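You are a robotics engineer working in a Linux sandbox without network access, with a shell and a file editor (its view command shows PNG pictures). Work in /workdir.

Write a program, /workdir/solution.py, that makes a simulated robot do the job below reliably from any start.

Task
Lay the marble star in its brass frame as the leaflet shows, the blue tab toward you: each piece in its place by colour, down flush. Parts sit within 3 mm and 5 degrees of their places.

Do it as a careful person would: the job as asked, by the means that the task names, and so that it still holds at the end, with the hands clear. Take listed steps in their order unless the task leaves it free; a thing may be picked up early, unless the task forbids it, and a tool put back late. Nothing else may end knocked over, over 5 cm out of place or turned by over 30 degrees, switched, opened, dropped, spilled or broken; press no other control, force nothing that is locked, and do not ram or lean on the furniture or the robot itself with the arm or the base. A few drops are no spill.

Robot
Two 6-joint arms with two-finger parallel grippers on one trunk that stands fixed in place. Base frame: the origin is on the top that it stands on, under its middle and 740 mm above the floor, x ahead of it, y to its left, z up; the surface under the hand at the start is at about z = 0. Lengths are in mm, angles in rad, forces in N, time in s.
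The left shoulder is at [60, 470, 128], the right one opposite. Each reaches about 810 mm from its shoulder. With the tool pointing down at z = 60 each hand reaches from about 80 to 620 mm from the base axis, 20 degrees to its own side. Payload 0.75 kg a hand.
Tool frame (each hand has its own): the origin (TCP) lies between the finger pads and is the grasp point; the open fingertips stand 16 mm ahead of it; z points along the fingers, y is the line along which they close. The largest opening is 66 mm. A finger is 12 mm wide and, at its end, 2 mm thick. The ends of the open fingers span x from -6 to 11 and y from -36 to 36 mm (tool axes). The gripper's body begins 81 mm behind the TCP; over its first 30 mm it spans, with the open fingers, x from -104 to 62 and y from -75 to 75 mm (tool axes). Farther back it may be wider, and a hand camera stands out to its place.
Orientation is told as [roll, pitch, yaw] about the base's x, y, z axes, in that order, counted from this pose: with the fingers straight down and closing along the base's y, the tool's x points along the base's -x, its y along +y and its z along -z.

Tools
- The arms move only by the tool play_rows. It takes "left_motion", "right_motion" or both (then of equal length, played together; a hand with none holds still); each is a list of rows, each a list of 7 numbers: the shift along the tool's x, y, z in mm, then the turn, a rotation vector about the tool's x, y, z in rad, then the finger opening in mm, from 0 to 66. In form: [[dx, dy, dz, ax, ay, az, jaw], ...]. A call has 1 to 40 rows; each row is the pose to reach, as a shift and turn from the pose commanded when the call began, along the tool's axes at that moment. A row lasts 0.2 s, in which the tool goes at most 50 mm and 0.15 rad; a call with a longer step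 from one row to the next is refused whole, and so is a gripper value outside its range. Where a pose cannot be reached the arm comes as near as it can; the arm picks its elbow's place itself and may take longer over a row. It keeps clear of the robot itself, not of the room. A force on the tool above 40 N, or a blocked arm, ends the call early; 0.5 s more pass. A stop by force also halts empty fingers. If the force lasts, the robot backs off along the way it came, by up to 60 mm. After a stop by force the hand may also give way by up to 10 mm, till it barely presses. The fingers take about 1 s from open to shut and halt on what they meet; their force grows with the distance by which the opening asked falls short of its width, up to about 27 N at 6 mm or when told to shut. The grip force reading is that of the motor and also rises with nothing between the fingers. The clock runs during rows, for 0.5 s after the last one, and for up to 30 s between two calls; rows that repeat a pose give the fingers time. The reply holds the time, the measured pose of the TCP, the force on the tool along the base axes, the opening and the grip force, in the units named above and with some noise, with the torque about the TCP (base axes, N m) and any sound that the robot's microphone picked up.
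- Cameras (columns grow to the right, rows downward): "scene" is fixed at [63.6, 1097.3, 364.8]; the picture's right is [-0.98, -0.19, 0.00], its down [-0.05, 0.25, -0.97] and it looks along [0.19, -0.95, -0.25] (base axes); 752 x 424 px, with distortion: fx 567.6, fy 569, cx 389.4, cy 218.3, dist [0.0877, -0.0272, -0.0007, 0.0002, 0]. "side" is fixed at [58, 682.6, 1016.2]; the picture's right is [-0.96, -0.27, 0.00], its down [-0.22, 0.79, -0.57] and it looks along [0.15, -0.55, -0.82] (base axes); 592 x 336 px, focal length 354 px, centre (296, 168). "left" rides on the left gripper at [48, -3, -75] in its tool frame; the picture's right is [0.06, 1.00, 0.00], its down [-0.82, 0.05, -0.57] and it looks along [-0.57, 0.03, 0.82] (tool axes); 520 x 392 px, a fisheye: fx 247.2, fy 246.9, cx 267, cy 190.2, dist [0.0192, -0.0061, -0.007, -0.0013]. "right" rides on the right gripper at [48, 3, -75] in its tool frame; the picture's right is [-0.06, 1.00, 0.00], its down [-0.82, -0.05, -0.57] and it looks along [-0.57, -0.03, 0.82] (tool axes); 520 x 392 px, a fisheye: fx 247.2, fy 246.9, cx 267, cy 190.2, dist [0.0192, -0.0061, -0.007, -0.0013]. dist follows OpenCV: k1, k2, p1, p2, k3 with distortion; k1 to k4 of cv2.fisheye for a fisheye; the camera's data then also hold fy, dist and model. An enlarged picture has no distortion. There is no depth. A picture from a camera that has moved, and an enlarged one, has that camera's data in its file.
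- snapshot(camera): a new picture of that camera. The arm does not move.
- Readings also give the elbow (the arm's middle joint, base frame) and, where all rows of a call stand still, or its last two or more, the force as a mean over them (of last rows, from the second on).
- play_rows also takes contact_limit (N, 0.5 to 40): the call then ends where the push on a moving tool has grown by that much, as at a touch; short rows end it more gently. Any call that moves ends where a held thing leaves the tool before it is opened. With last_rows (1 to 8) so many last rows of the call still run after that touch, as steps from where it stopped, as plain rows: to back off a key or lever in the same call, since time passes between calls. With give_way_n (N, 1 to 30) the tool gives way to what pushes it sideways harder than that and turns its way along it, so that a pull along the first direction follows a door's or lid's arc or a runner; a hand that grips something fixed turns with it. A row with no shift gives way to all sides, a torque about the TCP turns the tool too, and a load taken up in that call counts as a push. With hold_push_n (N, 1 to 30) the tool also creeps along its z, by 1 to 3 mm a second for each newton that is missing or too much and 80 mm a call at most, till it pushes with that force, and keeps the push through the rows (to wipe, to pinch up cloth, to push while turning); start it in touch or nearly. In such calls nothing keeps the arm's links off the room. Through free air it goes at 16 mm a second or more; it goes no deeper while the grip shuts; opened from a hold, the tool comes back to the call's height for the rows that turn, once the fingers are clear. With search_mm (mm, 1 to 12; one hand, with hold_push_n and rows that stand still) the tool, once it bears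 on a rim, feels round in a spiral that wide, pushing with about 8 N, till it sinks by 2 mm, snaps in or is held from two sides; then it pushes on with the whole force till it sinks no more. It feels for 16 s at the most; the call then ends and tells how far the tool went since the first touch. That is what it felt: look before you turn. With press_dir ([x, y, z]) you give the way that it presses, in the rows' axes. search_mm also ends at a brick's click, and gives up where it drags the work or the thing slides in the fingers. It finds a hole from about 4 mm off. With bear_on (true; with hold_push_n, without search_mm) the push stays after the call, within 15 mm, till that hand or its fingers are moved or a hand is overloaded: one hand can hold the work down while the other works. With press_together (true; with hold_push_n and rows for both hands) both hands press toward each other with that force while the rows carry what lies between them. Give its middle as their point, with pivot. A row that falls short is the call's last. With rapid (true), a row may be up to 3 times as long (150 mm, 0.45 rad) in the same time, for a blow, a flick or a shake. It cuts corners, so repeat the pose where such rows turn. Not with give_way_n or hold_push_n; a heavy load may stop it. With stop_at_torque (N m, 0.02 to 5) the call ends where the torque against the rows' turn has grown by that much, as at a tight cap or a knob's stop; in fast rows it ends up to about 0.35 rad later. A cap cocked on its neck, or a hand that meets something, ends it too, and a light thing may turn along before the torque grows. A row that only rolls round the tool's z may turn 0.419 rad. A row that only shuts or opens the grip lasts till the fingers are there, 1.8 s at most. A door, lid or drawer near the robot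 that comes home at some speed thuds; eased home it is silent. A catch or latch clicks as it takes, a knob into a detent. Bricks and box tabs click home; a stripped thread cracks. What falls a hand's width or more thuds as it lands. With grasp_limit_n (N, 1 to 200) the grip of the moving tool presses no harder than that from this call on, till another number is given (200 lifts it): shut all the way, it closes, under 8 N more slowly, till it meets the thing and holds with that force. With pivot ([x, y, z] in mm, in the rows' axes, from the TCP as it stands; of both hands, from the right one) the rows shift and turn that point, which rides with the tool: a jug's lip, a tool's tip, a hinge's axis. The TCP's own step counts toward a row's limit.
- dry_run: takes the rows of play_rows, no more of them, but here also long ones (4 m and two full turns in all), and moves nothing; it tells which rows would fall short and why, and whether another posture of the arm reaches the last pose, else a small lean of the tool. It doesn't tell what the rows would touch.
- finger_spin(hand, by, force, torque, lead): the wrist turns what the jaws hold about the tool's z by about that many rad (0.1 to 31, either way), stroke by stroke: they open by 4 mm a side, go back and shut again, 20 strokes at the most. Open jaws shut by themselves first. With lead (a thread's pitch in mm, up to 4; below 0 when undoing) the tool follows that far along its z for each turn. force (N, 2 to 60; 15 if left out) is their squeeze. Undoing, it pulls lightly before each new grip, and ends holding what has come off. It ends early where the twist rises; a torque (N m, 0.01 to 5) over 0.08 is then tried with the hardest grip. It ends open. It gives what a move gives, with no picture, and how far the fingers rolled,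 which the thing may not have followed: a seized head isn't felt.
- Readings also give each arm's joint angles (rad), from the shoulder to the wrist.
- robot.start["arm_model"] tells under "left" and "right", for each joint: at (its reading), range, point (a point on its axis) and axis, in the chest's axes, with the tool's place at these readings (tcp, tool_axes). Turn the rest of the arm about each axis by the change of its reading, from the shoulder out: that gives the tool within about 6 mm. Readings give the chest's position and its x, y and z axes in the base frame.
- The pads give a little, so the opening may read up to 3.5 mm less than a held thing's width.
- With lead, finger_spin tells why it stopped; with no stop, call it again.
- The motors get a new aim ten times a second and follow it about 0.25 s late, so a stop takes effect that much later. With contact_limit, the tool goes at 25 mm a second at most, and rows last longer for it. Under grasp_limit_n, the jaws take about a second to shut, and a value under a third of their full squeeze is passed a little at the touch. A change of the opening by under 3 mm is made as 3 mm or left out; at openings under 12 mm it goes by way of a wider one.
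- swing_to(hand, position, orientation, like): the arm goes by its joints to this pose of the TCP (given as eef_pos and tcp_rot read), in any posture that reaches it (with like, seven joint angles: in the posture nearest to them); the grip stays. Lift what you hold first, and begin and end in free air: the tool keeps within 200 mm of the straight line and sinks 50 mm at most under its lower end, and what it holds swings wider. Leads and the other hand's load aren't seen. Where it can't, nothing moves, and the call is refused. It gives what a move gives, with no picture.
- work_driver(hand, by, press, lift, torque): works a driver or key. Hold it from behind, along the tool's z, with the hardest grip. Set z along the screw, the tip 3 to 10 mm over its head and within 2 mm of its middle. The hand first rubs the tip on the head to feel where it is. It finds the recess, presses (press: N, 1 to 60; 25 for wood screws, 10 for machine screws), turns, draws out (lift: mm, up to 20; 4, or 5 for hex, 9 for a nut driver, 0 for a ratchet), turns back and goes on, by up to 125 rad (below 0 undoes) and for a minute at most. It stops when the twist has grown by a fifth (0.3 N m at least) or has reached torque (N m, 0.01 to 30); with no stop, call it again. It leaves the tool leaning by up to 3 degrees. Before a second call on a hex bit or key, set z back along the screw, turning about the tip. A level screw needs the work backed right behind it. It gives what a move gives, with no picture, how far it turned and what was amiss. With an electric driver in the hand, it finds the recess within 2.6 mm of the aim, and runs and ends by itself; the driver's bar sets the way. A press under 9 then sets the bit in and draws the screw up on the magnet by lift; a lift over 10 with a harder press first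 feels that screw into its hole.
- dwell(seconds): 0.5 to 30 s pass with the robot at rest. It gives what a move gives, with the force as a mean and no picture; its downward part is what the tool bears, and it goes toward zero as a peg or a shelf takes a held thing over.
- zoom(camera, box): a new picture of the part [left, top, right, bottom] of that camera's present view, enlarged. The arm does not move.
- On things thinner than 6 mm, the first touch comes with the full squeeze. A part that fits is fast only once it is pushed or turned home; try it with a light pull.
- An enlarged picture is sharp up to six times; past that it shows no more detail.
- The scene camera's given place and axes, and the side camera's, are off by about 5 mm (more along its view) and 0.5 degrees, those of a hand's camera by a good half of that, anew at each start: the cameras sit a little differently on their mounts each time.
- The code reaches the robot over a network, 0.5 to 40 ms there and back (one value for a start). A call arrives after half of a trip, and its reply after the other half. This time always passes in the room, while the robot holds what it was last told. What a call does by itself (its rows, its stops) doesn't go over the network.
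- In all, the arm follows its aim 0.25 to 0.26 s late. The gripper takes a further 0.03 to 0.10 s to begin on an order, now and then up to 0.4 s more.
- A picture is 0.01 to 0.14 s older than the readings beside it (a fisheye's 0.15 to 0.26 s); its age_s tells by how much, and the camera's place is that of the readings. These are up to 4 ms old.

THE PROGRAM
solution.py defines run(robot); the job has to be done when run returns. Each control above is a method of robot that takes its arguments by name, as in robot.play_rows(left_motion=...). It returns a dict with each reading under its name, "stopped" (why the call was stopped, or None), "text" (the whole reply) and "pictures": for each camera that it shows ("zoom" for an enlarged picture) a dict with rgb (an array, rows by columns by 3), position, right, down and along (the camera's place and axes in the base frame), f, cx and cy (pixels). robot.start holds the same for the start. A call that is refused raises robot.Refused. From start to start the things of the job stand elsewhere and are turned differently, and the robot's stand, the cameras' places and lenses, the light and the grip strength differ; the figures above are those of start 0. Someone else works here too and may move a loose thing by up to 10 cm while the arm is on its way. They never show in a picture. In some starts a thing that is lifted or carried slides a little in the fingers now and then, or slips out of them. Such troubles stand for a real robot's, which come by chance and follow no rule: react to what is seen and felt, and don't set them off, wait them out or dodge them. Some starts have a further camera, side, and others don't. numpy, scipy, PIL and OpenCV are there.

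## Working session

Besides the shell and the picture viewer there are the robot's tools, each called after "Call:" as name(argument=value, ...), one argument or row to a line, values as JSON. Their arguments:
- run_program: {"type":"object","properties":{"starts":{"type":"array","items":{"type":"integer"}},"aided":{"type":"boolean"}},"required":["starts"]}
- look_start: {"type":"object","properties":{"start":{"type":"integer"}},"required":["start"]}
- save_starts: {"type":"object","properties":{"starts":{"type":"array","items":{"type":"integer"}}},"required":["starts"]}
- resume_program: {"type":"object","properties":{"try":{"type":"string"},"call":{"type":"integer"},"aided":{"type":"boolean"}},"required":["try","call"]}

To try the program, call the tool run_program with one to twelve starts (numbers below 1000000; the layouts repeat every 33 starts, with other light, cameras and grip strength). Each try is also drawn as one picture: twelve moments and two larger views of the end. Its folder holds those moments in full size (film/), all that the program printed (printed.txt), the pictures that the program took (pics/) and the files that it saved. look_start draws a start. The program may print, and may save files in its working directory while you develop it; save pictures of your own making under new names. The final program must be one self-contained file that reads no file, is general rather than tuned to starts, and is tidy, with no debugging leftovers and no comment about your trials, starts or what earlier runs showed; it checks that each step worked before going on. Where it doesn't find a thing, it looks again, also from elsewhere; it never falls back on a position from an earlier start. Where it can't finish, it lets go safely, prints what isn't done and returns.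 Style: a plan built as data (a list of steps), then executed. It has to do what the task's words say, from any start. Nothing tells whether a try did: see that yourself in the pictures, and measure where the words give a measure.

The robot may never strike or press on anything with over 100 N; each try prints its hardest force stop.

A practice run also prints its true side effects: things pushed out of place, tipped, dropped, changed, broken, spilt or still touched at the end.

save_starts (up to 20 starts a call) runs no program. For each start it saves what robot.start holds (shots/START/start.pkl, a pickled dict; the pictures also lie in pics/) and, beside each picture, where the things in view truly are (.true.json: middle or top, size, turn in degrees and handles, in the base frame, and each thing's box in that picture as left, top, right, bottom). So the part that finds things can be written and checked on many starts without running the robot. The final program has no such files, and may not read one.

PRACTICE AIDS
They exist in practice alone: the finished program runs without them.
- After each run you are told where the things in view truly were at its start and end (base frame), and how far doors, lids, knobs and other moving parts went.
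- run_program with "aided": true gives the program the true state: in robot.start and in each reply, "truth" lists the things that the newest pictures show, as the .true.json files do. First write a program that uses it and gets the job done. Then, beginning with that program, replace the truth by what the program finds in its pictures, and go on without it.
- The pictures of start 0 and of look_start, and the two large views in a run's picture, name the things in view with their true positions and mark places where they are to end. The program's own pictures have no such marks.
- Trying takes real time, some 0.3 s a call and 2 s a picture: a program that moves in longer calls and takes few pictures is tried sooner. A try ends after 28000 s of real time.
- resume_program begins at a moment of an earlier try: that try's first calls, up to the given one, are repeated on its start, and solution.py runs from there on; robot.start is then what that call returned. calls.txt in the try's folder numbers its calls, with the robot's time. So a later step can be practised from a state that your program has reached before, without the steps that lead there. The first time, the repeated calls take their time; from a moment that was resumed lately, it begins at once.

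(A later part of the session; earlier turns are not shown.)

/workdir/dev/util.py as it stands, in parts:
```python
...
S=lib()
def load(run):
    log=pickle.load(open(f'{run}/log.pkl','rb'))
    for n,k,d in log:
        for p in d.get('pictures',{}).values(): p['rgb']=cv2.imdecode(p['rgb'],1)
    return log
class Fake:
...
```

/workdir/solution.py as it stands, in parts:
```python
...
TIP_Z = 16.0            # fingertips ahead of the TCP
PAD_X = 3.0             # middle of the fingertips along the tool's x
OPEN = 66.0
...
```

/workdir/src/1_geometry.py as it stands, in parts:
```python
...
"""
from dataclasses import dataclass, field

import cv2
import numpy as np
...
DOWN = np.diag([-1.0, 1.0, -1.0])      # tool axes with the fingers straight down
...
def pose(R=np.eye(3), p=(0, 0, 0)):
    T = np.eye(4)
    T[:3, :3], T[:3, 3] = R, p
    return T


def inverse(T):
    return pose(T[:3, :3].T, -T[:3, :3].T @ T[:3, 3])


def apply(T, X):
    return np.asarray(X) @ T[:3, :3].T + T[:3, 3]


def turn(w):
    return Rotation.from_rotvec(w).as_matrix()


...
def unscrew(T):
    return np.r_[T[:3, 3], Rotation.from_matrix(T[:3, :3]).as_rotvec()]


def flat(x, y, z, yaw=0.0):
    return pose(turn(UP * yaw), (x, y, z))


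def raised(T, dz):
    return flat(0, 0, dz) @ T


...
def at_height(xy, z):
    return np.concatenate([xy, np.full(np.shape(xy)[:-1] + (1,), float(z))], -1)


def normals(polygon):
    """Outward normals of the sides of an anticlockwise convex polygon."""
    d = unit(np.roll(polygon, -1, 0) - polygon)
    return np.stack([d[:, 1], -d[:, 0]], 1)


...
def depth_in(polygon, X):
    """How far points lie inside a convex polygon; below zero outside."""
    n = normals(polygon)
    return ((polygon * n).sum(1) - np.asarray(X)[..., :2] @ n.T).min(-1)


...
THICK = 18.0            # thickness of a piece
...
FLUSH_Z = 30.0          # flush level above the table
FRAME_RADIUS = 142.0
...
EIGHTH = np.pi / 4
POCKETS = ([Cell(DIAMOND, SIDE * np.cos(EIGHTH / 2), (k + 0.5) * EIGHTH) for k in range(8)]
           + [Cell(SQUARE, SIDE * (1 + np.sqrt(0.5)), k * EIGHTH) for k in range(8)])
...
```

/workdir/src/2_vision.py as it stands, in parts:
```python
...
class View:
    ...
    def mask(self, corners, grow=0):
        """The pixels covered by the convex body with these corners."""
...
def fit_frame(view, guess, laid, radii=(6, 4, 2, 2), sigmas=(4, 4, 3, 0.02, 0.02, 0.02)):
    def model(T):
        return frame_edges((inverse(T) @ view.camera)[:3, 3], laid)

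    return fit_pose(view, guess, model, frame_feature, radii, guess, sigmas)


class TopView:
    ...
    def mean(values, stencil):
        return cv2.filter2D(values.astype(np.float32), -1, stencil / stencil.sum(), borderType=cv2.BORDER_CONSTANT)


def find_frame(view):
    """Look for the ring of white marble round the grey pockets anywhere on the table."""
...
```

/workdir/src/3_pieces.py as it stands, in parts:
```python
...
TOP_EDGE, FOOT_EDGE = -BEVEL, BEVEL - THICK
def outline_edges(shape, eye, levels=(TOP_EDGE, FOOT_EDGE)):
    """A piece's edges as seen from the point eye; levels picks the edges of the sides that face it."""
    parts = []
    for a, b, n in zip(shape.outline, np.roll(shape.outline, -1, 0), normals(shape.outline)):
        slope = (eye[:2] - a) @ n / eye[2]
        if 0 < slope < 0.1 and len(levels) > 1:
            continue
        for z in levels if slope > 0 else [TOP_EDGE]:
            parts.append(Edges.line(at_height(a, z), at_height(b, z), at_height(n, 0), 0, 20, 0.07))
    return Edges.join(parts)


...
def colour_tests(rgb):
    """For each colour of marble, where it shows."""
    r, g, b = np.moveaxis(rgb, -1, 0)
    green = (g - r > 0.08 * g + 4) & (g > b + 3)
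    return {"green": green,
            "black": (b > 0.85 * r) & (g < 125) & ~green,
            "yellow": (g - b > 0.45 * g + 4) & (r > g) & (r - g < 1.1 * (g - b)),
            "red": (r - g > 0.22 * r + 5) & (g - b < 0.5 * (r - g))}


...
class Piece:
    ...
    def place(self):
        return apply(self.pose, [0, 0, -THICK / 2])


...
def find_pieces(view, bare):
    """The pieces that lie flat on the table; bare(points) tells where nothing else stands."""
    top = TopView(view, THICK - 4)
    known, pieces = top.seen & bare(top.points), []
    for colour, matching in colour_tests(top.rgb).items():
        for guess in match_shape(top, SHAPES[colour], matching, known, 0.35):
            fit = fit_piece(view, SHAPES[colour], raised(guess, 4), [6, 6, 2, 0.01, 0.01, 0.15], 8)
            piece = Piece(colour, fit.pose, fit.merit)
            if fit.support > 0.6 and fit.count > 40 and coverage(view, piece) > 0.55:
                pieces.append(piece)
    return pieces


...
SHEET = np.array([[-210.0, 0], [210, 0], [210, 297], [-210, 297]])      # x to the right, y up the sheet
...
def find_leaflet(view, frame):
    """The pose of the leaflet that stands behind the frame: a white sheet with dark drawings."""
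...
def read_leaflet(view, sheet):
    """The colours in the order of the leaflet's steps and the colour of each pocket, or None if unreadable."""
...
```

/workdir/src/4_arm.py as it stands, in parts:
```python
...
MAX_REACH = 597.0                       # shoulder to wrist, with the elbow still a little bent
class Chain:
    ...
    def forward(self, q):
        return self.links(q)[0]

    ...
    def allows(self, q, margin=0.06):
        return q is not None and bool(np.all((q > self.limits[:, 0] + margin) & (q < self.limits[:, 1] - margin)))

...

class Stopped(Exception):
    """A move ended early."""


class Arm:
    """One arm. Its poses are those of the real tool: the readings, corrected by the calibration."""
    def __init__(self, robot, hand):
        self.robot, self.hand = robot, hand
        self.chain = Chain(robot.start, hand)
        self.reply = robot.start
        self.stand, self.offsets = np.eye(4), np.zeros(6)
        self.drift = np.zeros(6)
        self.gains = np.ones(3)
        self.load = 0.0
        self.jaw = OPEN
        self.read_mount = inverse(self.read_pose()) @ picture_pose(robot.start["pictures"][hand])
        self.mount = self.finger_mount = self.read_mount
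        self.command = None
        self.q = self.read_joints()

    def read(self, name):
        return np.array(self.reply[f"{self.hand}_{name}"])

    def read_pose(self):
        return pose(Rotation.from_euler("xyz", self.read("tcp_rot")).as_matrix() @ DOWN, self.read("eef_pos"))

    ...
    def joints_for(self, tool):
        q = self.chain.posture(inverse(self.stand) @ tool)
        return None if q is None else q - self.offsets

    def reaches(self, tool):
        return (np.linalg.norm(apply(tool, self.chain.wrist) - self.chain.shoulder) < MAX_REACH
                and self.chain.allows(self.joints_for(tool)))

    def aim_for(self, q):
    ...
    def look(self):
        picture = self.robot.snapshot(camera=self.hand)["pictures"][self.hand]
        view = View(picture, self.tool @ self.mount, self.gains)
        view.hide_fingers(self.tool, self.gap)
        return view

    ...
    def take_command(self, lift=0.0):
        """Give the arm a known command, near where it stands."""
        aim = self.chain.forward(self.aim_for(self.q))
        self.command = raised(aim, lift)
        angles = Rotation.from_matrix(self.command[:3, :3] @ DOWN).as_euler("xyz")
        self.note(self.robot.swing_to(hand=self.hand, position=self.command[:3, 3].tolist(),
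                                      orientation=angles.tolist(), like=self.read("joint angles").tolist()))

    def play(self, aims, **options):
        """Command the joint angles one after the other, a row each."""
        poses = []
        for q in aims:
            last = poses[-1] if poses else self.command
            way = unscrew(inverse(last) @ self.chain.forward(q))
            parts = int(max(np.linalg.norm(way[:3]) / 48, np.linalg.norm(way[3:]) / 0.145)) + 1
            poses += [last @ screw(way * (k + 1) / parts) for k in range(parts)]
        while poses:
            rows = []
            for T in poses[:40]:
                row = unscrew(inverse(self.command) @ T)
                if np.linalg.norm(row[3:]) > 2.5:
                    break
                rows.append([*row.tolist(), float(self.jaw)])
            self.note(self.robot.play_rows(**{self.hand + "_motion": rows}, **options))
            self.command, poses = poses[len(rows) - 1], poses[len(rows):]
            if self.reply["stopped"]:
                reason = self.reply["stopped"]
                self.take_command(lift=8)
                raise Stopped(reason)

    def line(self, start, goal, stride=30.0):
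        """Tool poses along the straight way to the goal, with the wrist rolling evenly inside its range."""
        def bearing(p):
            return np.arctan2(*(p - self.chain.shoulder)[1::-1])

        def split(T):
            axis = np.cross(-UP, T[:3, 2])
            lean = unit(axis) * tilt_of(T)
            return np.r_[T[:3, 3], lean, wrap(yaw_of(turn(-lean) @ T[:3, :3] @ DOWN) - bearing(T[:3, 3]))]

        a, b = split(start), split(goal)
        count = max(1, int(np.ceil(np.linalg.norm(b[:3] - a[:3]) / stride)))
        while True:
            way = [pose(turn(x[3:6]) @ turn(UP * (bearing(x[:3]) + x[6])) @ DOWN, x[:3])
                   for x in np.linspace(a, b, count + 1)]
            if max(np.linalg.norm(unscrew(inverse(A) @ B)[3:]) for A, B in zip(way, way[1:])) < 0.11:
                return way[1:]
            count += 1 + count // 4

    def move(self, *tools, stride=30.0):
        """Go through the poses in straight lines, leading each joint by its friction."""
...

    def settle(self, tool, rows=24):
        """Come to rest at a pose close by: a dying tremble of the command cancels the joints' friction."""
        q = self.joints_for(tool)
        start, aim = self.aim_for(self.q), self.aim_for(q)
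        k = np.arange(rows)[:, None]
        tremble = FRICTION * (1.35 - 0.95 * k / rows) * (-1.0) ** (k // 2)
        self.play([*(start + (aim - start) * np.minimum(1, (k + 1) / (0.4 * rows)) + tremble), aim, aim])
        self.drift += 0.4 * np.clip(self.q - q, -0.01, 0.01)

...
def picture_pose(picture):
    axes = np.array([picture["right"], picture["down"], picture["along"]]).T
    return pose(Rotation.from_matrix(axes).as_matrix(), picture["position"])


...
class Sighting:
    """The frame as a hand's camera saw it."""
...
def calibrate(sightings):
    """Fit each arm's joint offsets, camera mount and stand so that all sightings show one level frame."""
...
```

View /workdir/view/z.png

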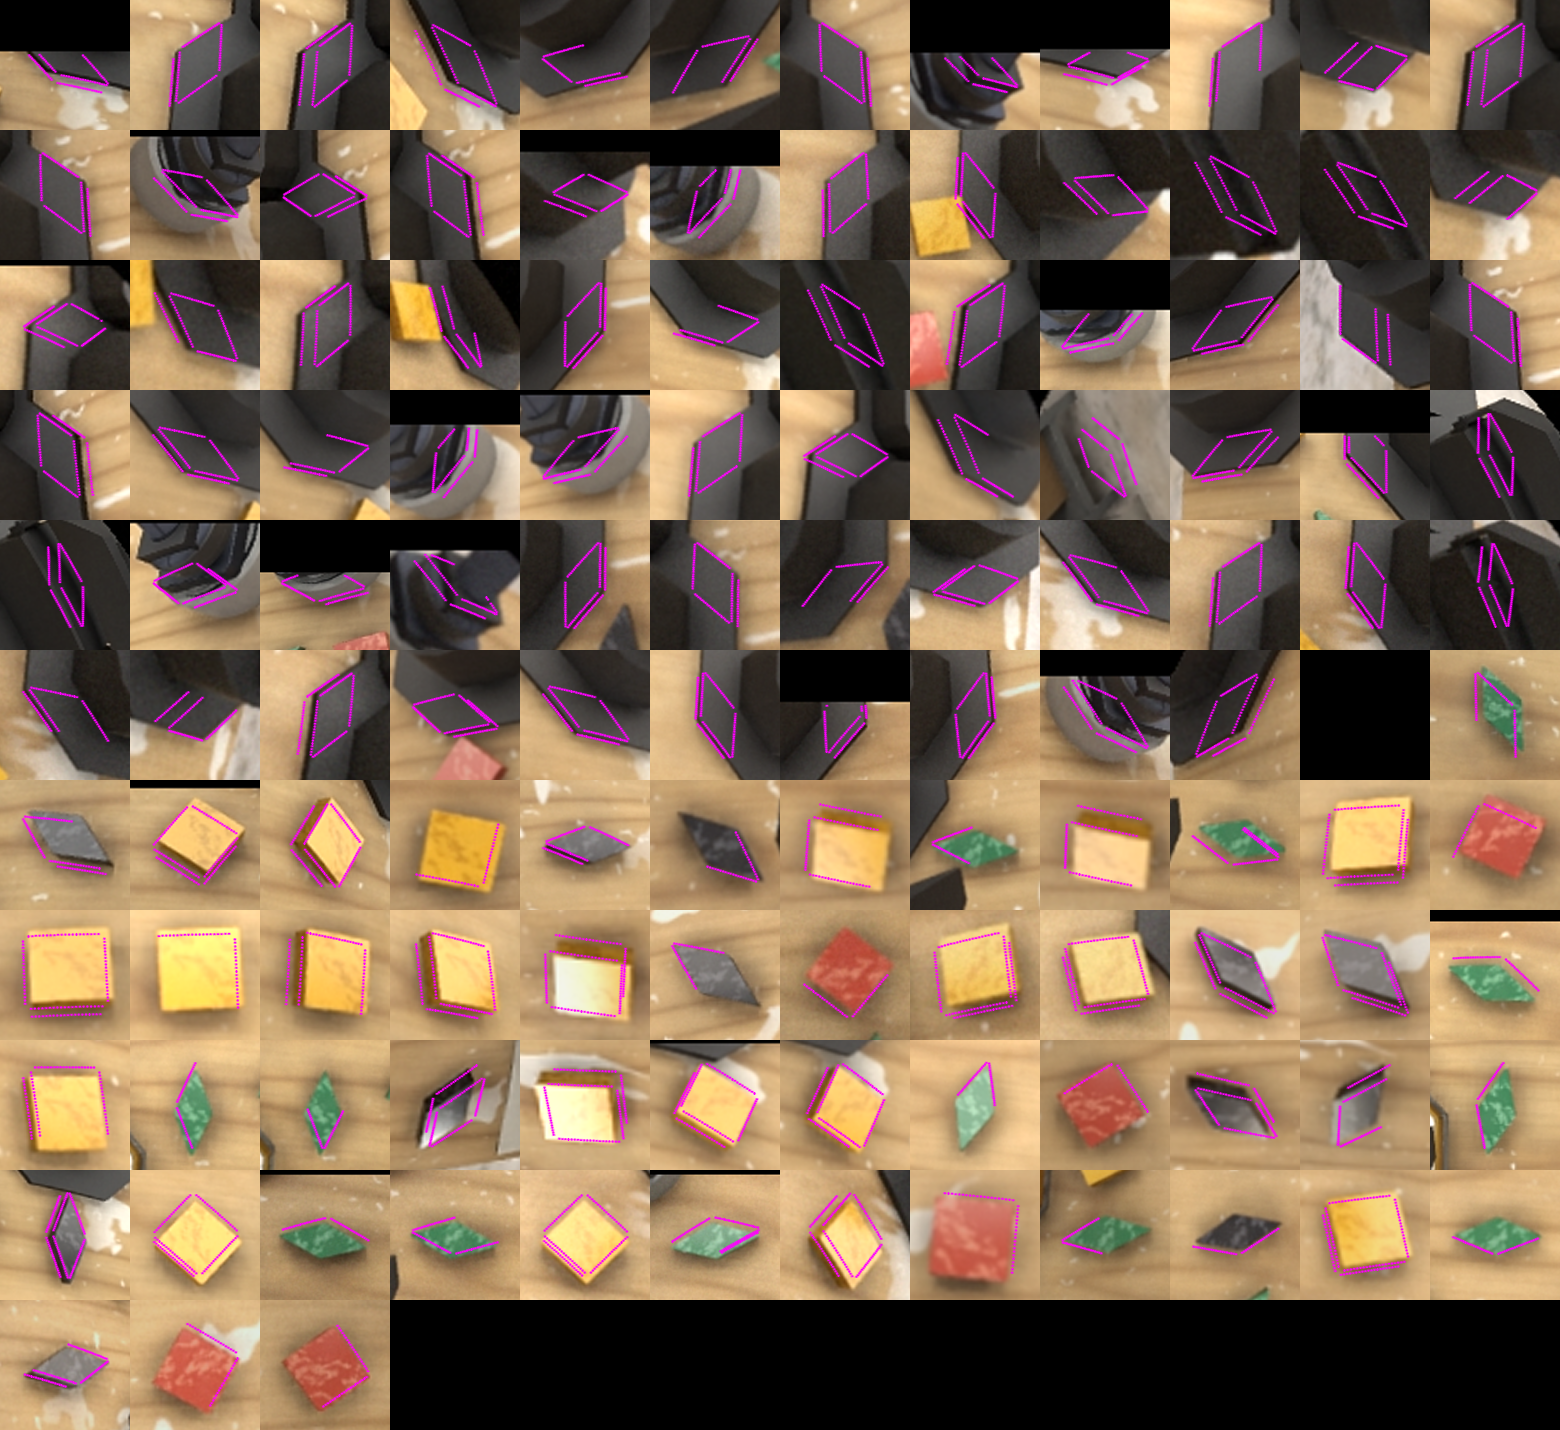

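```bash
cd /workdir && python3 - <<'E'
s=open('src/3_pieces.py').read()
s=s.replace('''        slope = (eye[:2] - a) @ n / eye[2]
        if 0 < slope < 0.1 and len(levels) > 1:
            continue
        for z in levels if slope > 0 else [TOP_EDGE]:
''','''        breadth = THICK * ((eye[:2] - a) @ n) / (eye @ eye)      # the angle under which the side shows
        for z in [TOP_EDGE] if breadth < 0 else [-THICK / 2] if breadth < 0.008 else levels:
''')
s=s.replace('"black": (b > 0.85 * r) & (g < 125) & ~green','"black": (b > 0.76 * r) & (g < 145) & ~green').replace("(g - b > 0.45 * g + 4) & (r > g)","(g - b > 0.2 * g + 33) & (r > g - 5)")
s=s.replace("matching, known, 0.35)","matching, known, 0.45)")
open('src/3_pieces.py','w').write(s)
s=open('src/4_arm.py').read()
s=s.replace('''    def reaches(self, tool):
        return (np.linalg.norm(apply(tool, self.chain.wrist) - self.chain.shoulder) < MAX_REACH
                and self.chain.allows(self.joints_for(tool)))
''','''    def reach_for(self, tool):
        return np.linalg.norm(apply(inverse(self.stand) @ tool, self.chain.wrist) - self.chain.shoulder)

    def reaches(self, tool):
        return self.reach_for(tool) < MAX_REACH and self.chain.allows(self.joints_for(tool))
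''')
s=s.replace('''    def settle(self, tool, rows=24):''','''    def settle(self, tool, rows=24, free=True):''')
s=s.replace('''        self.drift += 0.4 * np.clip(self.q - q, -0.01, 0.01)''','''        if free:
            self.drift += 0.3 * np.clip(self.q - q, -0.006, 0.006)''')
s=s.replace('''        self.robot, self.hand = robot, hand
''','''        self.robot, self.hand = robot, hand
        self.side = 1 if hand == "left" else -1
''')
s=s.replace('''class Stopped(Exception):
    """A move ended early."""
''','''class Mishap(Exception):
    """Something did not go as meant; the step can be tried again."""
''').replace("raise Stopped(reason)","raise Mishap(reason)")
open('src/4_arm.py','w').write(s)
E
cat > src/5_scene.py <<'E'
# ---------------------------------------------------------------- the table and the ways across it

BITE = 7.0              # how far the fingertips reach down the sides of a piece
SPARE = 14.0            # how much wider than a piece the fingers come down
CARRY = 54.0            # height of a piece's underside on its way
PADS = flat(PAD_X, 0, TIP_Z - BITE / 2)


def tool_pose(x, y, z, yaw=0.0, pitch=0.0):
    return flat(x, y, z, yaw) @ pose(turn([0, pitch, 0]) @ DOWN)


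def hand_points(gap):
    """Points round the fingers and, with a margin, round the gripper's body and the wrist, in the tool's axes."""
    y = gap / 2
    boxes = [(-2, 9, y, 16), (-2, 9, y + 2, 16), (-4, 11, y + 4, 8), (-7, 15, y + 11, -5), (-16, 28, y + 38, -26),
             (-38, 42, 88, -55), (-38, 42, 88, -105), (-80, 70, 35, -62), (-130, 70, 35, -78), (-130, 70, 35, -125),
             (-45, 45, 45, -170), (-45, 45, 45, -225)]
    return np.array([[x, side * wide, z] for back, front, wide, z in boxes
                     for x in (back, (back + front) / 2, front) for side in (-1, 1)]
                    + [[x, 0, z] for back, front, _, z in boxes[7:] for x in (back, front)])


def grip_on(shape, side, lean):
    """The tool's pose, in a piece's axes, that takes it by a pair of its sides."""
    n = normals(shape.outline)[side]
    depth = BITE - 4 * abs(lean)
    return tool_pose(0, 0, -depth, np.arctan2(n[1], n[0]) - np.pi / 2, lean) @ flat(-PAD_X, 0, -TIP_Z)


def opening_for(shape):
    return min(OPEN, shape.width + SPARE)


class Scene:
    """What stands on the table, as far as it has been seen."""

    def __init__(self, arms):
        self.frame = self.sheet = None
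        self.laid, self.loose = {}, []
        self.posts = [(0, 0, 52, 58), (0, 0, 36, 105), (-12, 0, 32, 190), (-45, 0, 40, 330)]    # x, y, radius, top
        for arm in arms:
            x, y, _ = arm.chain.shoulder
            self.posts += [(x, y, 106, 22), (x, y, 68, 78), (x, y, 50, 200), (x - 130, y, 70, 70)]

    def fixture_distance(self, X):
        """At most how far the points are from the robot's stand, the frame and the leaflet."""
        posts = list(self.posts)
        if self.frame is not None:
            posts += [(*self.frame[:2, 3], FRAME_RADIUS, FLUSH_Z), (*apply(self.frame, [-140, 0, 0])[:2], 28, 16)]
        distances = [np.maximum(np.hypot(X[..., 0] - x, X[..., 1] - y) - radius, X[..., 2] - top)
                     for x, y, radius, top in posts]
        if self.sheet is not None:
            u, v, out = np.moveaxis(apply(inverse(self.sheet), X), -1, 0)
            distances.append(np.max([abs(u) - SHEET[2, 0] - 6, v - SHEET[2, 1] - 6, out], 0))
        return np.min(distances, 0)

    def clearance(self, X, but=None):
        """The least distance of the points from everything but one piece."""
        least = self.fixture_distance(X).min()
        for piece in self.loose:
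            if piece is not but:
                local = apply(inverse(piece.pose), X)
                beside, above = -depth_in(piece.shape.outline, local), abs(local[:, 2] + THICK / 2) - THICK / 2
                least = min(least, np.maximum(beside, above).min())
        return least

    def bare(self, X):
        return (self.fixture_distance(X * [1, 1, 0]) > 0) & (abs(X[..., 1]) < 640) & (X[..., 0] > -40)

    def hide_fixtures(self, view):
        ring = np.stack([np.cos(np.arange(12) * np.pi / 6), np.sin(np.arange(12) * np.pi / 6)], 1)
        bodies = [np.concatenate([at_height([x, y] + radius * ring, z) for z in (0, top)])
                  for x, y, radius, top in self.posts if top < 110]
        for body in bodies + [apply(self.sheet, at_height(SHEET, 0))]:
            if apply(inverse(view.camera), body)[:, 2].min() > 20:
                view.hidden |= view.mask(body)

    def note(self, piece):
        """Keep a sighting of a piece in place of earlier ones at that spot."""
        self.loose = [other for other in self.loose if np.linalg.norm(other.place - piece.place) > 24] + [piece]

    def note_pieces(self, view):
        self.hide_fixtures(view)
        pieces = find_pieces(view, self.bare)
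        for piece in pieces:
            self.note(piece)
        return pieces

    def free_spots(self, near):
        """Places on the table with room for a piece and the fingers round it, the nearest first."""
        grid = at_height(np.mgrid[60:520:15, -400:401:15].reshape(2, -1).T, 0)
        room = self.fixture_distance(grid)
        for piece in self.loose:
            room = np.minimum(room, -depth_in(piece.shape.outline, apply(inverse(piece.pose), grid)))
        cost = np.linalg.norm(grid[:, :2] - near, axis=1) + 4 * np.maximum(0, 62 - room)
        return [grid[k, :2] for k in np.argsort(cost) if room[k] > 48]


@dataclass
class Route:
    """A way for one arm to bring a piece to a target pose."""
    cost: float
    arm: Arm
    piece: Piece
    grip: np.ndarray
    target: np.ndarray


class Planner:
    def __init__(self, arms, scene):
        self.arms, self.scene = arms, scene

    def strain(self, arm, piece, grip, but=None):
        """How awkward it is to hold a piece at its pose; infinite if it cannot be done."""
        tool = piece.pose @ grip
        ends = [tool, raised(tool, max(12, CARRY + THICK - piece.pose[2, 3]))]
        reach = max(arm.reach_for(T) for T in ends)
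        if reach > MAX_REACH - 3:
            return np.inf
        points = np.concatenate([apply(T, hand_points(opening_for(piece.shape))) for T in ends])
        over_frame = np.linalg.norm(piece.place[:2] - self.scene.frame[:2, 3]) < FRAME_RADIUS
        room = self.scene.clearance(points[points[:, 2] > FLUSH_Z + 15] if over_frame else points, but)
        if room < 1:
            return np.inf
        joints = [arm.joints_for(T) for T in ends]
        if not all(arm.chain.allows(q, 0.12) for q in joints):
            return np.inf
        return max(0, reach - 570) / 15 + max(0, 10 - room) / 4 + 0.15 * joints[0][5] ** 2

    def route(self, pieces, targets, leans):
        """The easiest route for any of the pieces to any of the targets, or None."""
        best = Route(np.inf, None, None, None, None)
        for lean, arm, side in product(leans, self.arms, range(4)):
            grip, toll = grip_on(pieces[0].shape, side, lean), 4 * abs(lean)
            if toll >= best.cost:
                continue
            start, piece = min(((self.strain(arm, piece, grip, piece), piece) for piece in pieces), key=first)
            if toll + start >= best.cost:
                continue
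            end, target = self.easiest(arm, piece, grip, targets)
            if toll + start + end < best.cost:
                best = Route(toll + start + end, arm, piece, grip, target)
        return best if best.arm else None

    def easiest(self, arm, piece, grip, targets):
        return min(((self.strain(arm, Piece(piece.colour, T), grip, piece), T) for T in targets), key=first)

    def relay(self, pieces, targets):
        """A route to a spot on the table from which a piece can be brought to one of the targets."""
        shape, found = pieces[0].shape, []
        for x, y in self.scene.free_spots([130, 0])[:60]:
            for yaw in np.arange(0, shape.period, EIGHTH):
                spot = flat(x, y, THICK, yaw)
                onward = self.route([Piece(pieces[0].colour, spot)], targets, FINE_LEANS)
                route = onward and self.route(pieces, turns(spot, shape), ALL_LEANS)
                if route:
                    found.append((route.cost + onward.cost, route))
            if len(found) >= 8:
                break
        return min(found, key=first)[1] if found else None

    def way(self, arm, goal, held=None):
        """Poses through which the hand, with the piece in it, gets to the goal and touches nothing."""
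        points = hand_points(OPEN) if held is None else np.r_[hand_points(held.shape.width),
                                                              apply(held.pose, held.shape.corners)]
        start = arm.tool

        def at_hub(T, radius, z):
            p = arm.chain.shoulder * [1, 1, 0] + [0.7 * radius, -0.7 * radius * arm.side, z]
            return flat(*p, arm.bearing(p) - arm.bearing(T[:3, 3])) @ pose(T[:3, :3])

        def room(way):
            poses = [T for a, b in zip([start] + way, way) for T in arm.line(a, b, 20)]
            if not all(140 < arm.reach_for(T) < MAX_REACH + 4 for T in poses):
                return -np.inf
            return self.scene.clearance(np.concatenate([apply(T, points) for T in poses]))

        low = max(start[2, 3], goal[2, 3])
        ways = [[goal]] + [[at_hub(start, radius, z), at_hub(goal, radius, z), goal]
                           for z in (low, low + 60, low + 160) for radius in (330, 260, 400)]
        enough = min(12, 0.7 * min(self.scene.clearance(apply(T, points)) for T in (start, goal)))
        return next((way for way in ways if room(way) > enough), None) or max(ways, key=room)


FINE_LEANS = (0, 0.3, -0.3)
ALL_LEANS = FINE_LEANS + (0.55, -0.55)


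def first(entry):
    return entry[0]


def turns(T, shape):
    """The poses in which a piece covers the same place."""
    return [T @ flat(0, 0, 0, yaw) for yaw in np.arange(0, 2 * np.pi - 0.1, shape.period)]


E
python3 - <<'E'
s=open('/workdir/src/4_arm.py').read()
s=s.replace('''        def bearing(p):
            return np.arctan2(*(p - self.chain.shoulder)[1::-1])

        def split''','''        def split''').replace("- bearing(T[:3, 3])","- self.bearing(T[:3, 3])").replace("(bearing(x[:3]) + x[6])","(self.bearing(x[:3]) + x[6])")
s=s.replace('''    def line(self, start''','''    def bearing(self, point):
        return np.arctan2(*(point - self.chain.shoulder)[1::-1])

    def line(self, start''')
open('/workdir/src/4_arm.py','w').write(s)
s=open('/workdir/src/1_geometry.py').read()
s=s.replace("from dataclasses import dataclass, field\n","from dataclasses import dataclass\nfrom itertools import product\n")
open('/workdir/src/1_geometry.py','w').write(s)
E
cat > src/6_job.py <<'E'
# ---------------------------------------------------------------- the job

# Poses of the left hand (x, y, z, yaw, pitch); the right hand's are their mirror images.
PARK = (320, 470, 280, 0, 0)
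SURVEY = [(520, 440, 290, 0, -0.1), (520, 270, 300, 0, -0.3), (460, 360, 280, 0, 0.15), (390, 380, 280, 0, 0.35),
          (290, 300, 280, 0, 0.35), (190, 260, 280, 0, 0.35), (170, 130, 260, 0, 0.2), (300, 80, 220, 0, 0.35)]
SECOND_SURVEY = [(400, 520, 230, 0.8, 0), (560, 400, 200, 0.3, -0.2), (450, 300, 220, -0.8, 0),
                 (320, 380, 220, 1.5, 0), (320, 230, 200, -1.5, 0), (200, 250, 220, -2.4, 0),
                 (130, 170, 200, -1.6, 0), (260, 60, 200, -1.2, 0)]
# The same, but from the middle of the frame.
FRAME_LOOKS = [(0, 40, 130, -1.9, 0), (-60, 0, 90, -0.5, 0), (0, 70, 80, 0.9, 0), (30, 90, 100, -1.2, 0),
               (-70, -30, 140, 0.3, 0.15)]
LEAFLET_LOOKS = [(10, 70, 230, -0.3, -0.9), (-30, 110, 250, -0.4, -0.85), (-20, 20, 200, -0.1, -0.7)]


class Failure(Exception):
    """The job cannot be finished."""


@dataclass
class Step:
    colour: str
    pocket: Cell

    def __str__(self):
        return f"{self.colour} {self.pocket.shape.name} at {np.degrees(self.pocket.bearing):.0f} degrees"


class Job:
    def __init__(self, robot):
        self.robot = robot
        self.arms = [Arm(robot, hand) for hand in ("left", "right")]
        self.scene = Scene(self.arms)
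        self.planner = Planner(self.arms, self.scene)
        self.working = None         # the arm that is away from its parking place
        self.held = None            # the piece in its hand, with its pose in the tool's axes

    # -------- moving about

    def station(self, arm, entry, origin=(0, 0)):
        """The pose for an entry of the tables above, drawn in toward the shoulder as far as need be."""
        x, y, z, yaw, pitch = entry
        return arm.within_reach(tool_pose(origin[0] + x, origin[1] + y * arm.side, z, yaw * arm.side, pitch))

    def rise(self, arm, z):
        if arm.tool[2, 3] < z - 5:
            arm.move(arm.within_reach(raised(arm.tool, z - arm.tool[2, 3])))

    def travel(self, arm, goal):
        if self.working not in (None, arm):
            self.park(self.working)
        self.working = arm
        self.rise(arm, CARRY + THICK)
        arm.move(*self.planner.way(arm, goal, self.held), stride=30 if self.held else 42)

    def park(self, arm):
        self.travel(arm, self.station(arm, PARK))
        self.working = None

    # -------- getting to know the table

    def prepare(self):
        """Calibrate, find the frame, the leaflet and the pieces, and return the plan."""
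        for arm in self.arms:
            arm.take_command()
            self.rise(arm, PARK[2])
            self.park(arm)
        shots, sightings, reading = [], [], None
        for arm in self.arms:
            own = [self.shoot(arm, entry) for entry in SURVEY]
            arm.learn_camera(own)
            sightings += self.sight_frame(arm, own, sightings)
            reading = reading or self.study_leaflet(arm)
            if self.scene.sheet is not None:
                self.measure_frame(arm, sightings)
            shots += [(arm, shot) for shot in own]
        if reading is None:
            raise Failure("the leaflet could not be read")
        for arm in self.arms:
            if sum(sighting.arm is arm for sighting in sightings) < 3:
                self.measure_frame(arm, sightings)
        seen = []
        for arm, shot in shots:
            seen += self.scene.note_pieces(arm.view(*shot))
        for piece in sorted(seen, key=lambda piece: piece.merit):
            self.scene.note(piece)
        order, pattern = reading
        pockets = sorted(POCKETS, key=lambda cell: -max(
            np.linalg.norm((self.scene.frame @ cell.pose)[:3, 3] - arm.chain.shoulder) for arm in self.arms))
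        return [Step(colour, cell) for colour in order for cell in pockets if pattern[cell] == colour]

    def shoot(self, arm, entry):
        self.travel(arm, self.station(arm, entry))
        return arm.shoot()

    def sight_frame(self, arm, shots, others):
        for shot in chain(shots[::-1], (self.shoot(arm, entry) for entry in SECOND_SURVEY[::-1])):
            view = arm.view(*shot)
            fit = find_frame(view)
            if fit:
                sighting = Sighting(arm, shot[1], inverse(view.camera) @ fit.pose)
                self.scene.frame = calibrate(others + [sighting])
                return [sighting]
        raise Failure("the frame was not found")

    def measure_frame(self, arm, sightings):
        """Calibrate the arm by looking at the frame from several sides."""
        for entry in FRAME_LOOKS:
            self.travel(arm, self.station(arm, entry, self.scene.frame[:2, 3]))
            arm.dwell()
            view = arm.look()
            fit = fit_frame(view, self.scene.frame, {}, (12, 8, 6, 4, 2, 2), (8, 8, 8, 0.04, 0.04, 0.04))
            if fit.support > 0.75 and fit.count > 100:
                sightings.append(Sighting(arm, arm.q, inverse(view.camera) @ fit.pose))
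                self.scene.frame = calibrate(sightings)
        if sum(sighting.arm is arm for sighting in sightings) < 3:
            raise Failure(f"the {arm.hand} arm could not be calibrated")
        self.scene.sheet = self.sheet_on_frame(sightings)

    def study_leaflet(self, arm):
        for entry in LEAFLET_LOOKS:
            self.travel(arm, self.station(arm, entry, self.scene.frame[:2, 3]))
            view = arm.look()
            sheet = find_leaflet(view, self.scene.frame)
            if sheet is not None:
                self.scene.sheet = sheet
                reading = read_leaflet(view, sheet)
                if reading:
                    return reading
        return None
E
echo
```

```text
(no output)
```

```bash
cd /workdir/dev && cat > b15.py <<'E'
from util import *
for k in (5,14):
    truth,arms,sh,F=pickle.load(open(f'd{k}.pkl','rb')); out=[]
    for h,t,p,q,qc in sh:
        a=arms[h]; d=S.unscrew(S.inverse(a.chain.forward(q)@a.read_mount)@S.picture_pose(p)); out.append([np.linalg.norm(d[:3]),np.degrees(np.linalg.norm(d[3:])),p.get('age_s',0)])
    print(np.array(out).T)
print(p.keys(),p['position'],p['right'])
E
python3 b15.py
```

```text
[[0.41 0.67 0.4  0.59 0.84 0.72 0.51 0.55 0.41 0.95 0.8  0.7  0.54 0.36 0.33 0.43 0.63 0.42 0.25 0.55 0.49 0.64 1.18 0.38 0.46 1.39]
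 [0.04 0.11 0.08 0.04 0.07 0.06 0.02 0.07 0.09 0.06 0.1  0.08 0.11 0.06 0.1  0.05 0.04 0.04 0.07 0.07 0.04 0.12 0.14 0.06 0.05 0.19]
 [0.22 0.2  0.21 0.21 0.21 0.2  0.21 0.22 0.2  0.2  0.22 0.21 0.22 0.2  0.21 0.2  0.2  0.2  0.2  0.21 0.21 0.21 0.2  0.19 0.21 0.2 ]]
[[0.24 0.27 0.24 0.31 0.24 0.35 0.43 0.44 0.16 0.65 0.14 0.08 0.33 0.29 0.22 0.14 0.38 0.72 0.39 0.14 0.16 0.52 0.92 0.26 0.84 0.66]
 [0.09 0.07 0.06 0.07 0.08 0.06 0.05 0.07 0.04 0.22 0.09 0.16 0.14 0.08 0.07 0.09 0.08 0.09 0.07 0.06 0.04 0.09 0.22 0.05 0.17 0.1 ]
 [0.23 0.25 0.25 0.26 0.25 0.24 0.24 0.24 0.23 0.24 0.23 0.23 0.23 0.21 0.22 0.21 0.22 0.22 0.21 0.22 0.22 0.21 0.23 0.23 0.24 0.21]]
dict_keys(['position', 'right', 'down', 'along', 'f', 'cx', 'cy', 'fy', 'dist', 'model', 'age_s', 'rgb']) [357.2 -56.1 177.9] [-0.91  0.42 -0.01]
```

```bash
cd /workdir/dev && cat > b16.py <<'E'
from util import *
log=load('../runs/009_start0'); a=S.Arm(Fake(log),'left'); out=[]
for i,(n,k,d) in enumerate(log):
    if n in('play_rows','swing_to'): a.note(d); nr=len(k.get('left_motion',[]))
    if n=='snapshot':
        p=d['pictures']['left']; D=S.unscrew(S.inverse(a.read_pose())@S.picture_pose(p)@S.inverse(a.read_mount)); out.append(np.r_[nr,D[:3],np.degrees(D[3:])])
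out=np.array(out); print(list(map(float,p['right'])),d.keys())
for m in(out[:,0]==26,out[:,0]<12): print(out[m].mean(0),out[m].std(0))
print(out[7:23]); print(log[-1][2]['text'])
E
python3 b16.py
```

```text
[-0.0222, 0.9996, 0.0146] dict_keys(['stopped', 'text', 't', 'left_eef_pos', 'left_tcp_rot', 'left_ft_force', 'left_torque', 'left_finger_gap', 'left_grip_force', 'left_joint angles', 'left_elbow', 'right_eef_pos', 'right_tcp_rot', 'right_ft_force', 'right_torque', 'right_finger_gap', 'right_grip_force', 'right_joint angles', 'right_elbow', "left joints allow a turn about the tool's z of", 'chest position', 'chest axes', 'truth', 'pictures'])
[26.   -0.12  0.2  -0.1  -0.01 -0.01  0.03] [0.   0.2  0.24 0.12 0.05 0.04 0.03]
[ 3.71 -0.09  0.17 -0.   -0.02 -0.01  0.04] [2.07 0.19 0.18 0.19 0.07 0.04 0.03]
[[11.   -0.24  0.01  0.46 -0.09 -0.05  0.08]
 [ 3.   -0.23  0.27 -0.25 -0.   -0.01  0.08]
 [ 3.   -0.11  0.15 -0.14 -0.05  0.01  0.04]
 [26.    0.05  0.11 -0.02  0.09 -0.06  0.02]
 [26.    0.24  0.27  0.03  0.05  0.07  0.01]
 [26.    0.39 -0.   -0.21  0.06  0.01  0.05]
 [26.   -0.1   0.22 -0.12  0.05  0.02  0.04]
 [ 3.    0.15  0.12  0.11  0.03 -0.05 -0.02]
 [13.   -0.11  0.5  -0.19 -0.07 -0.05  0.04]
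 [ 3.   -0.06  0.19  0.03 -0.06 -0.05  0.02]
 [ 3.   -0.15  0.45 -0.11 -0.07  0.06  0.08]
 [26.   -0.28  0.77 -0.04 -0.08 -0.01  0.06]
 [26.   -0.06  0.6  -0.07 -0.07  0.02 -0.01]
 [26.   -0.32  0.49 -0.04 -0.1   0.09  0.06]
 [26.   -0.21  0.23 -0.02 -0.07  0.05  0.02]
 [ 3.   -0.42  0.67  0.04 -0.04  0.05  0.09]]
t: 273.4
left_eef_pos: [302.9, 478.1, 284.9]
left_tcp_rot: [0.037, -0.018, -0.016]
left_ft_force: [0.1, -0.7, -6.5]
left_torque: [0.14, -0.39, 0.02]
left_finger_gap: 65.7
left_grip_force: 0.1
left_joint angles: [-0.003, -0.379, 0.0, 1.763, -0.037, 1.74, -0.026]
left_elbow: [5.1, 469.9, 429.1]
right_eef_pos: [308.8, -282.2, 335.3]
right_tcp_rot: [-0.007, 0.009, 0.002]
right_ft_force: [0.7, 1.1, 0.2]
right_torque: [0.02, 0.03, 0.01]
right_finger_gap: 66.0
right_grip_force: 0.1
right_joint angles: [0.648, -0.091, 0.0, 1.311, -0.002, 1.934, 0.644]
right_elbow: [85.9, -451.0, 431.9]
left joints allow a turn about the tool's z of: [2.967, -2.967]
chest position: [0.0, 0.1, 128.2]
chest axes: [[1.0, 0.0, 0.0], [0.0, 1.0, 0.0], [0.0, 0.0, 1.0]]
```

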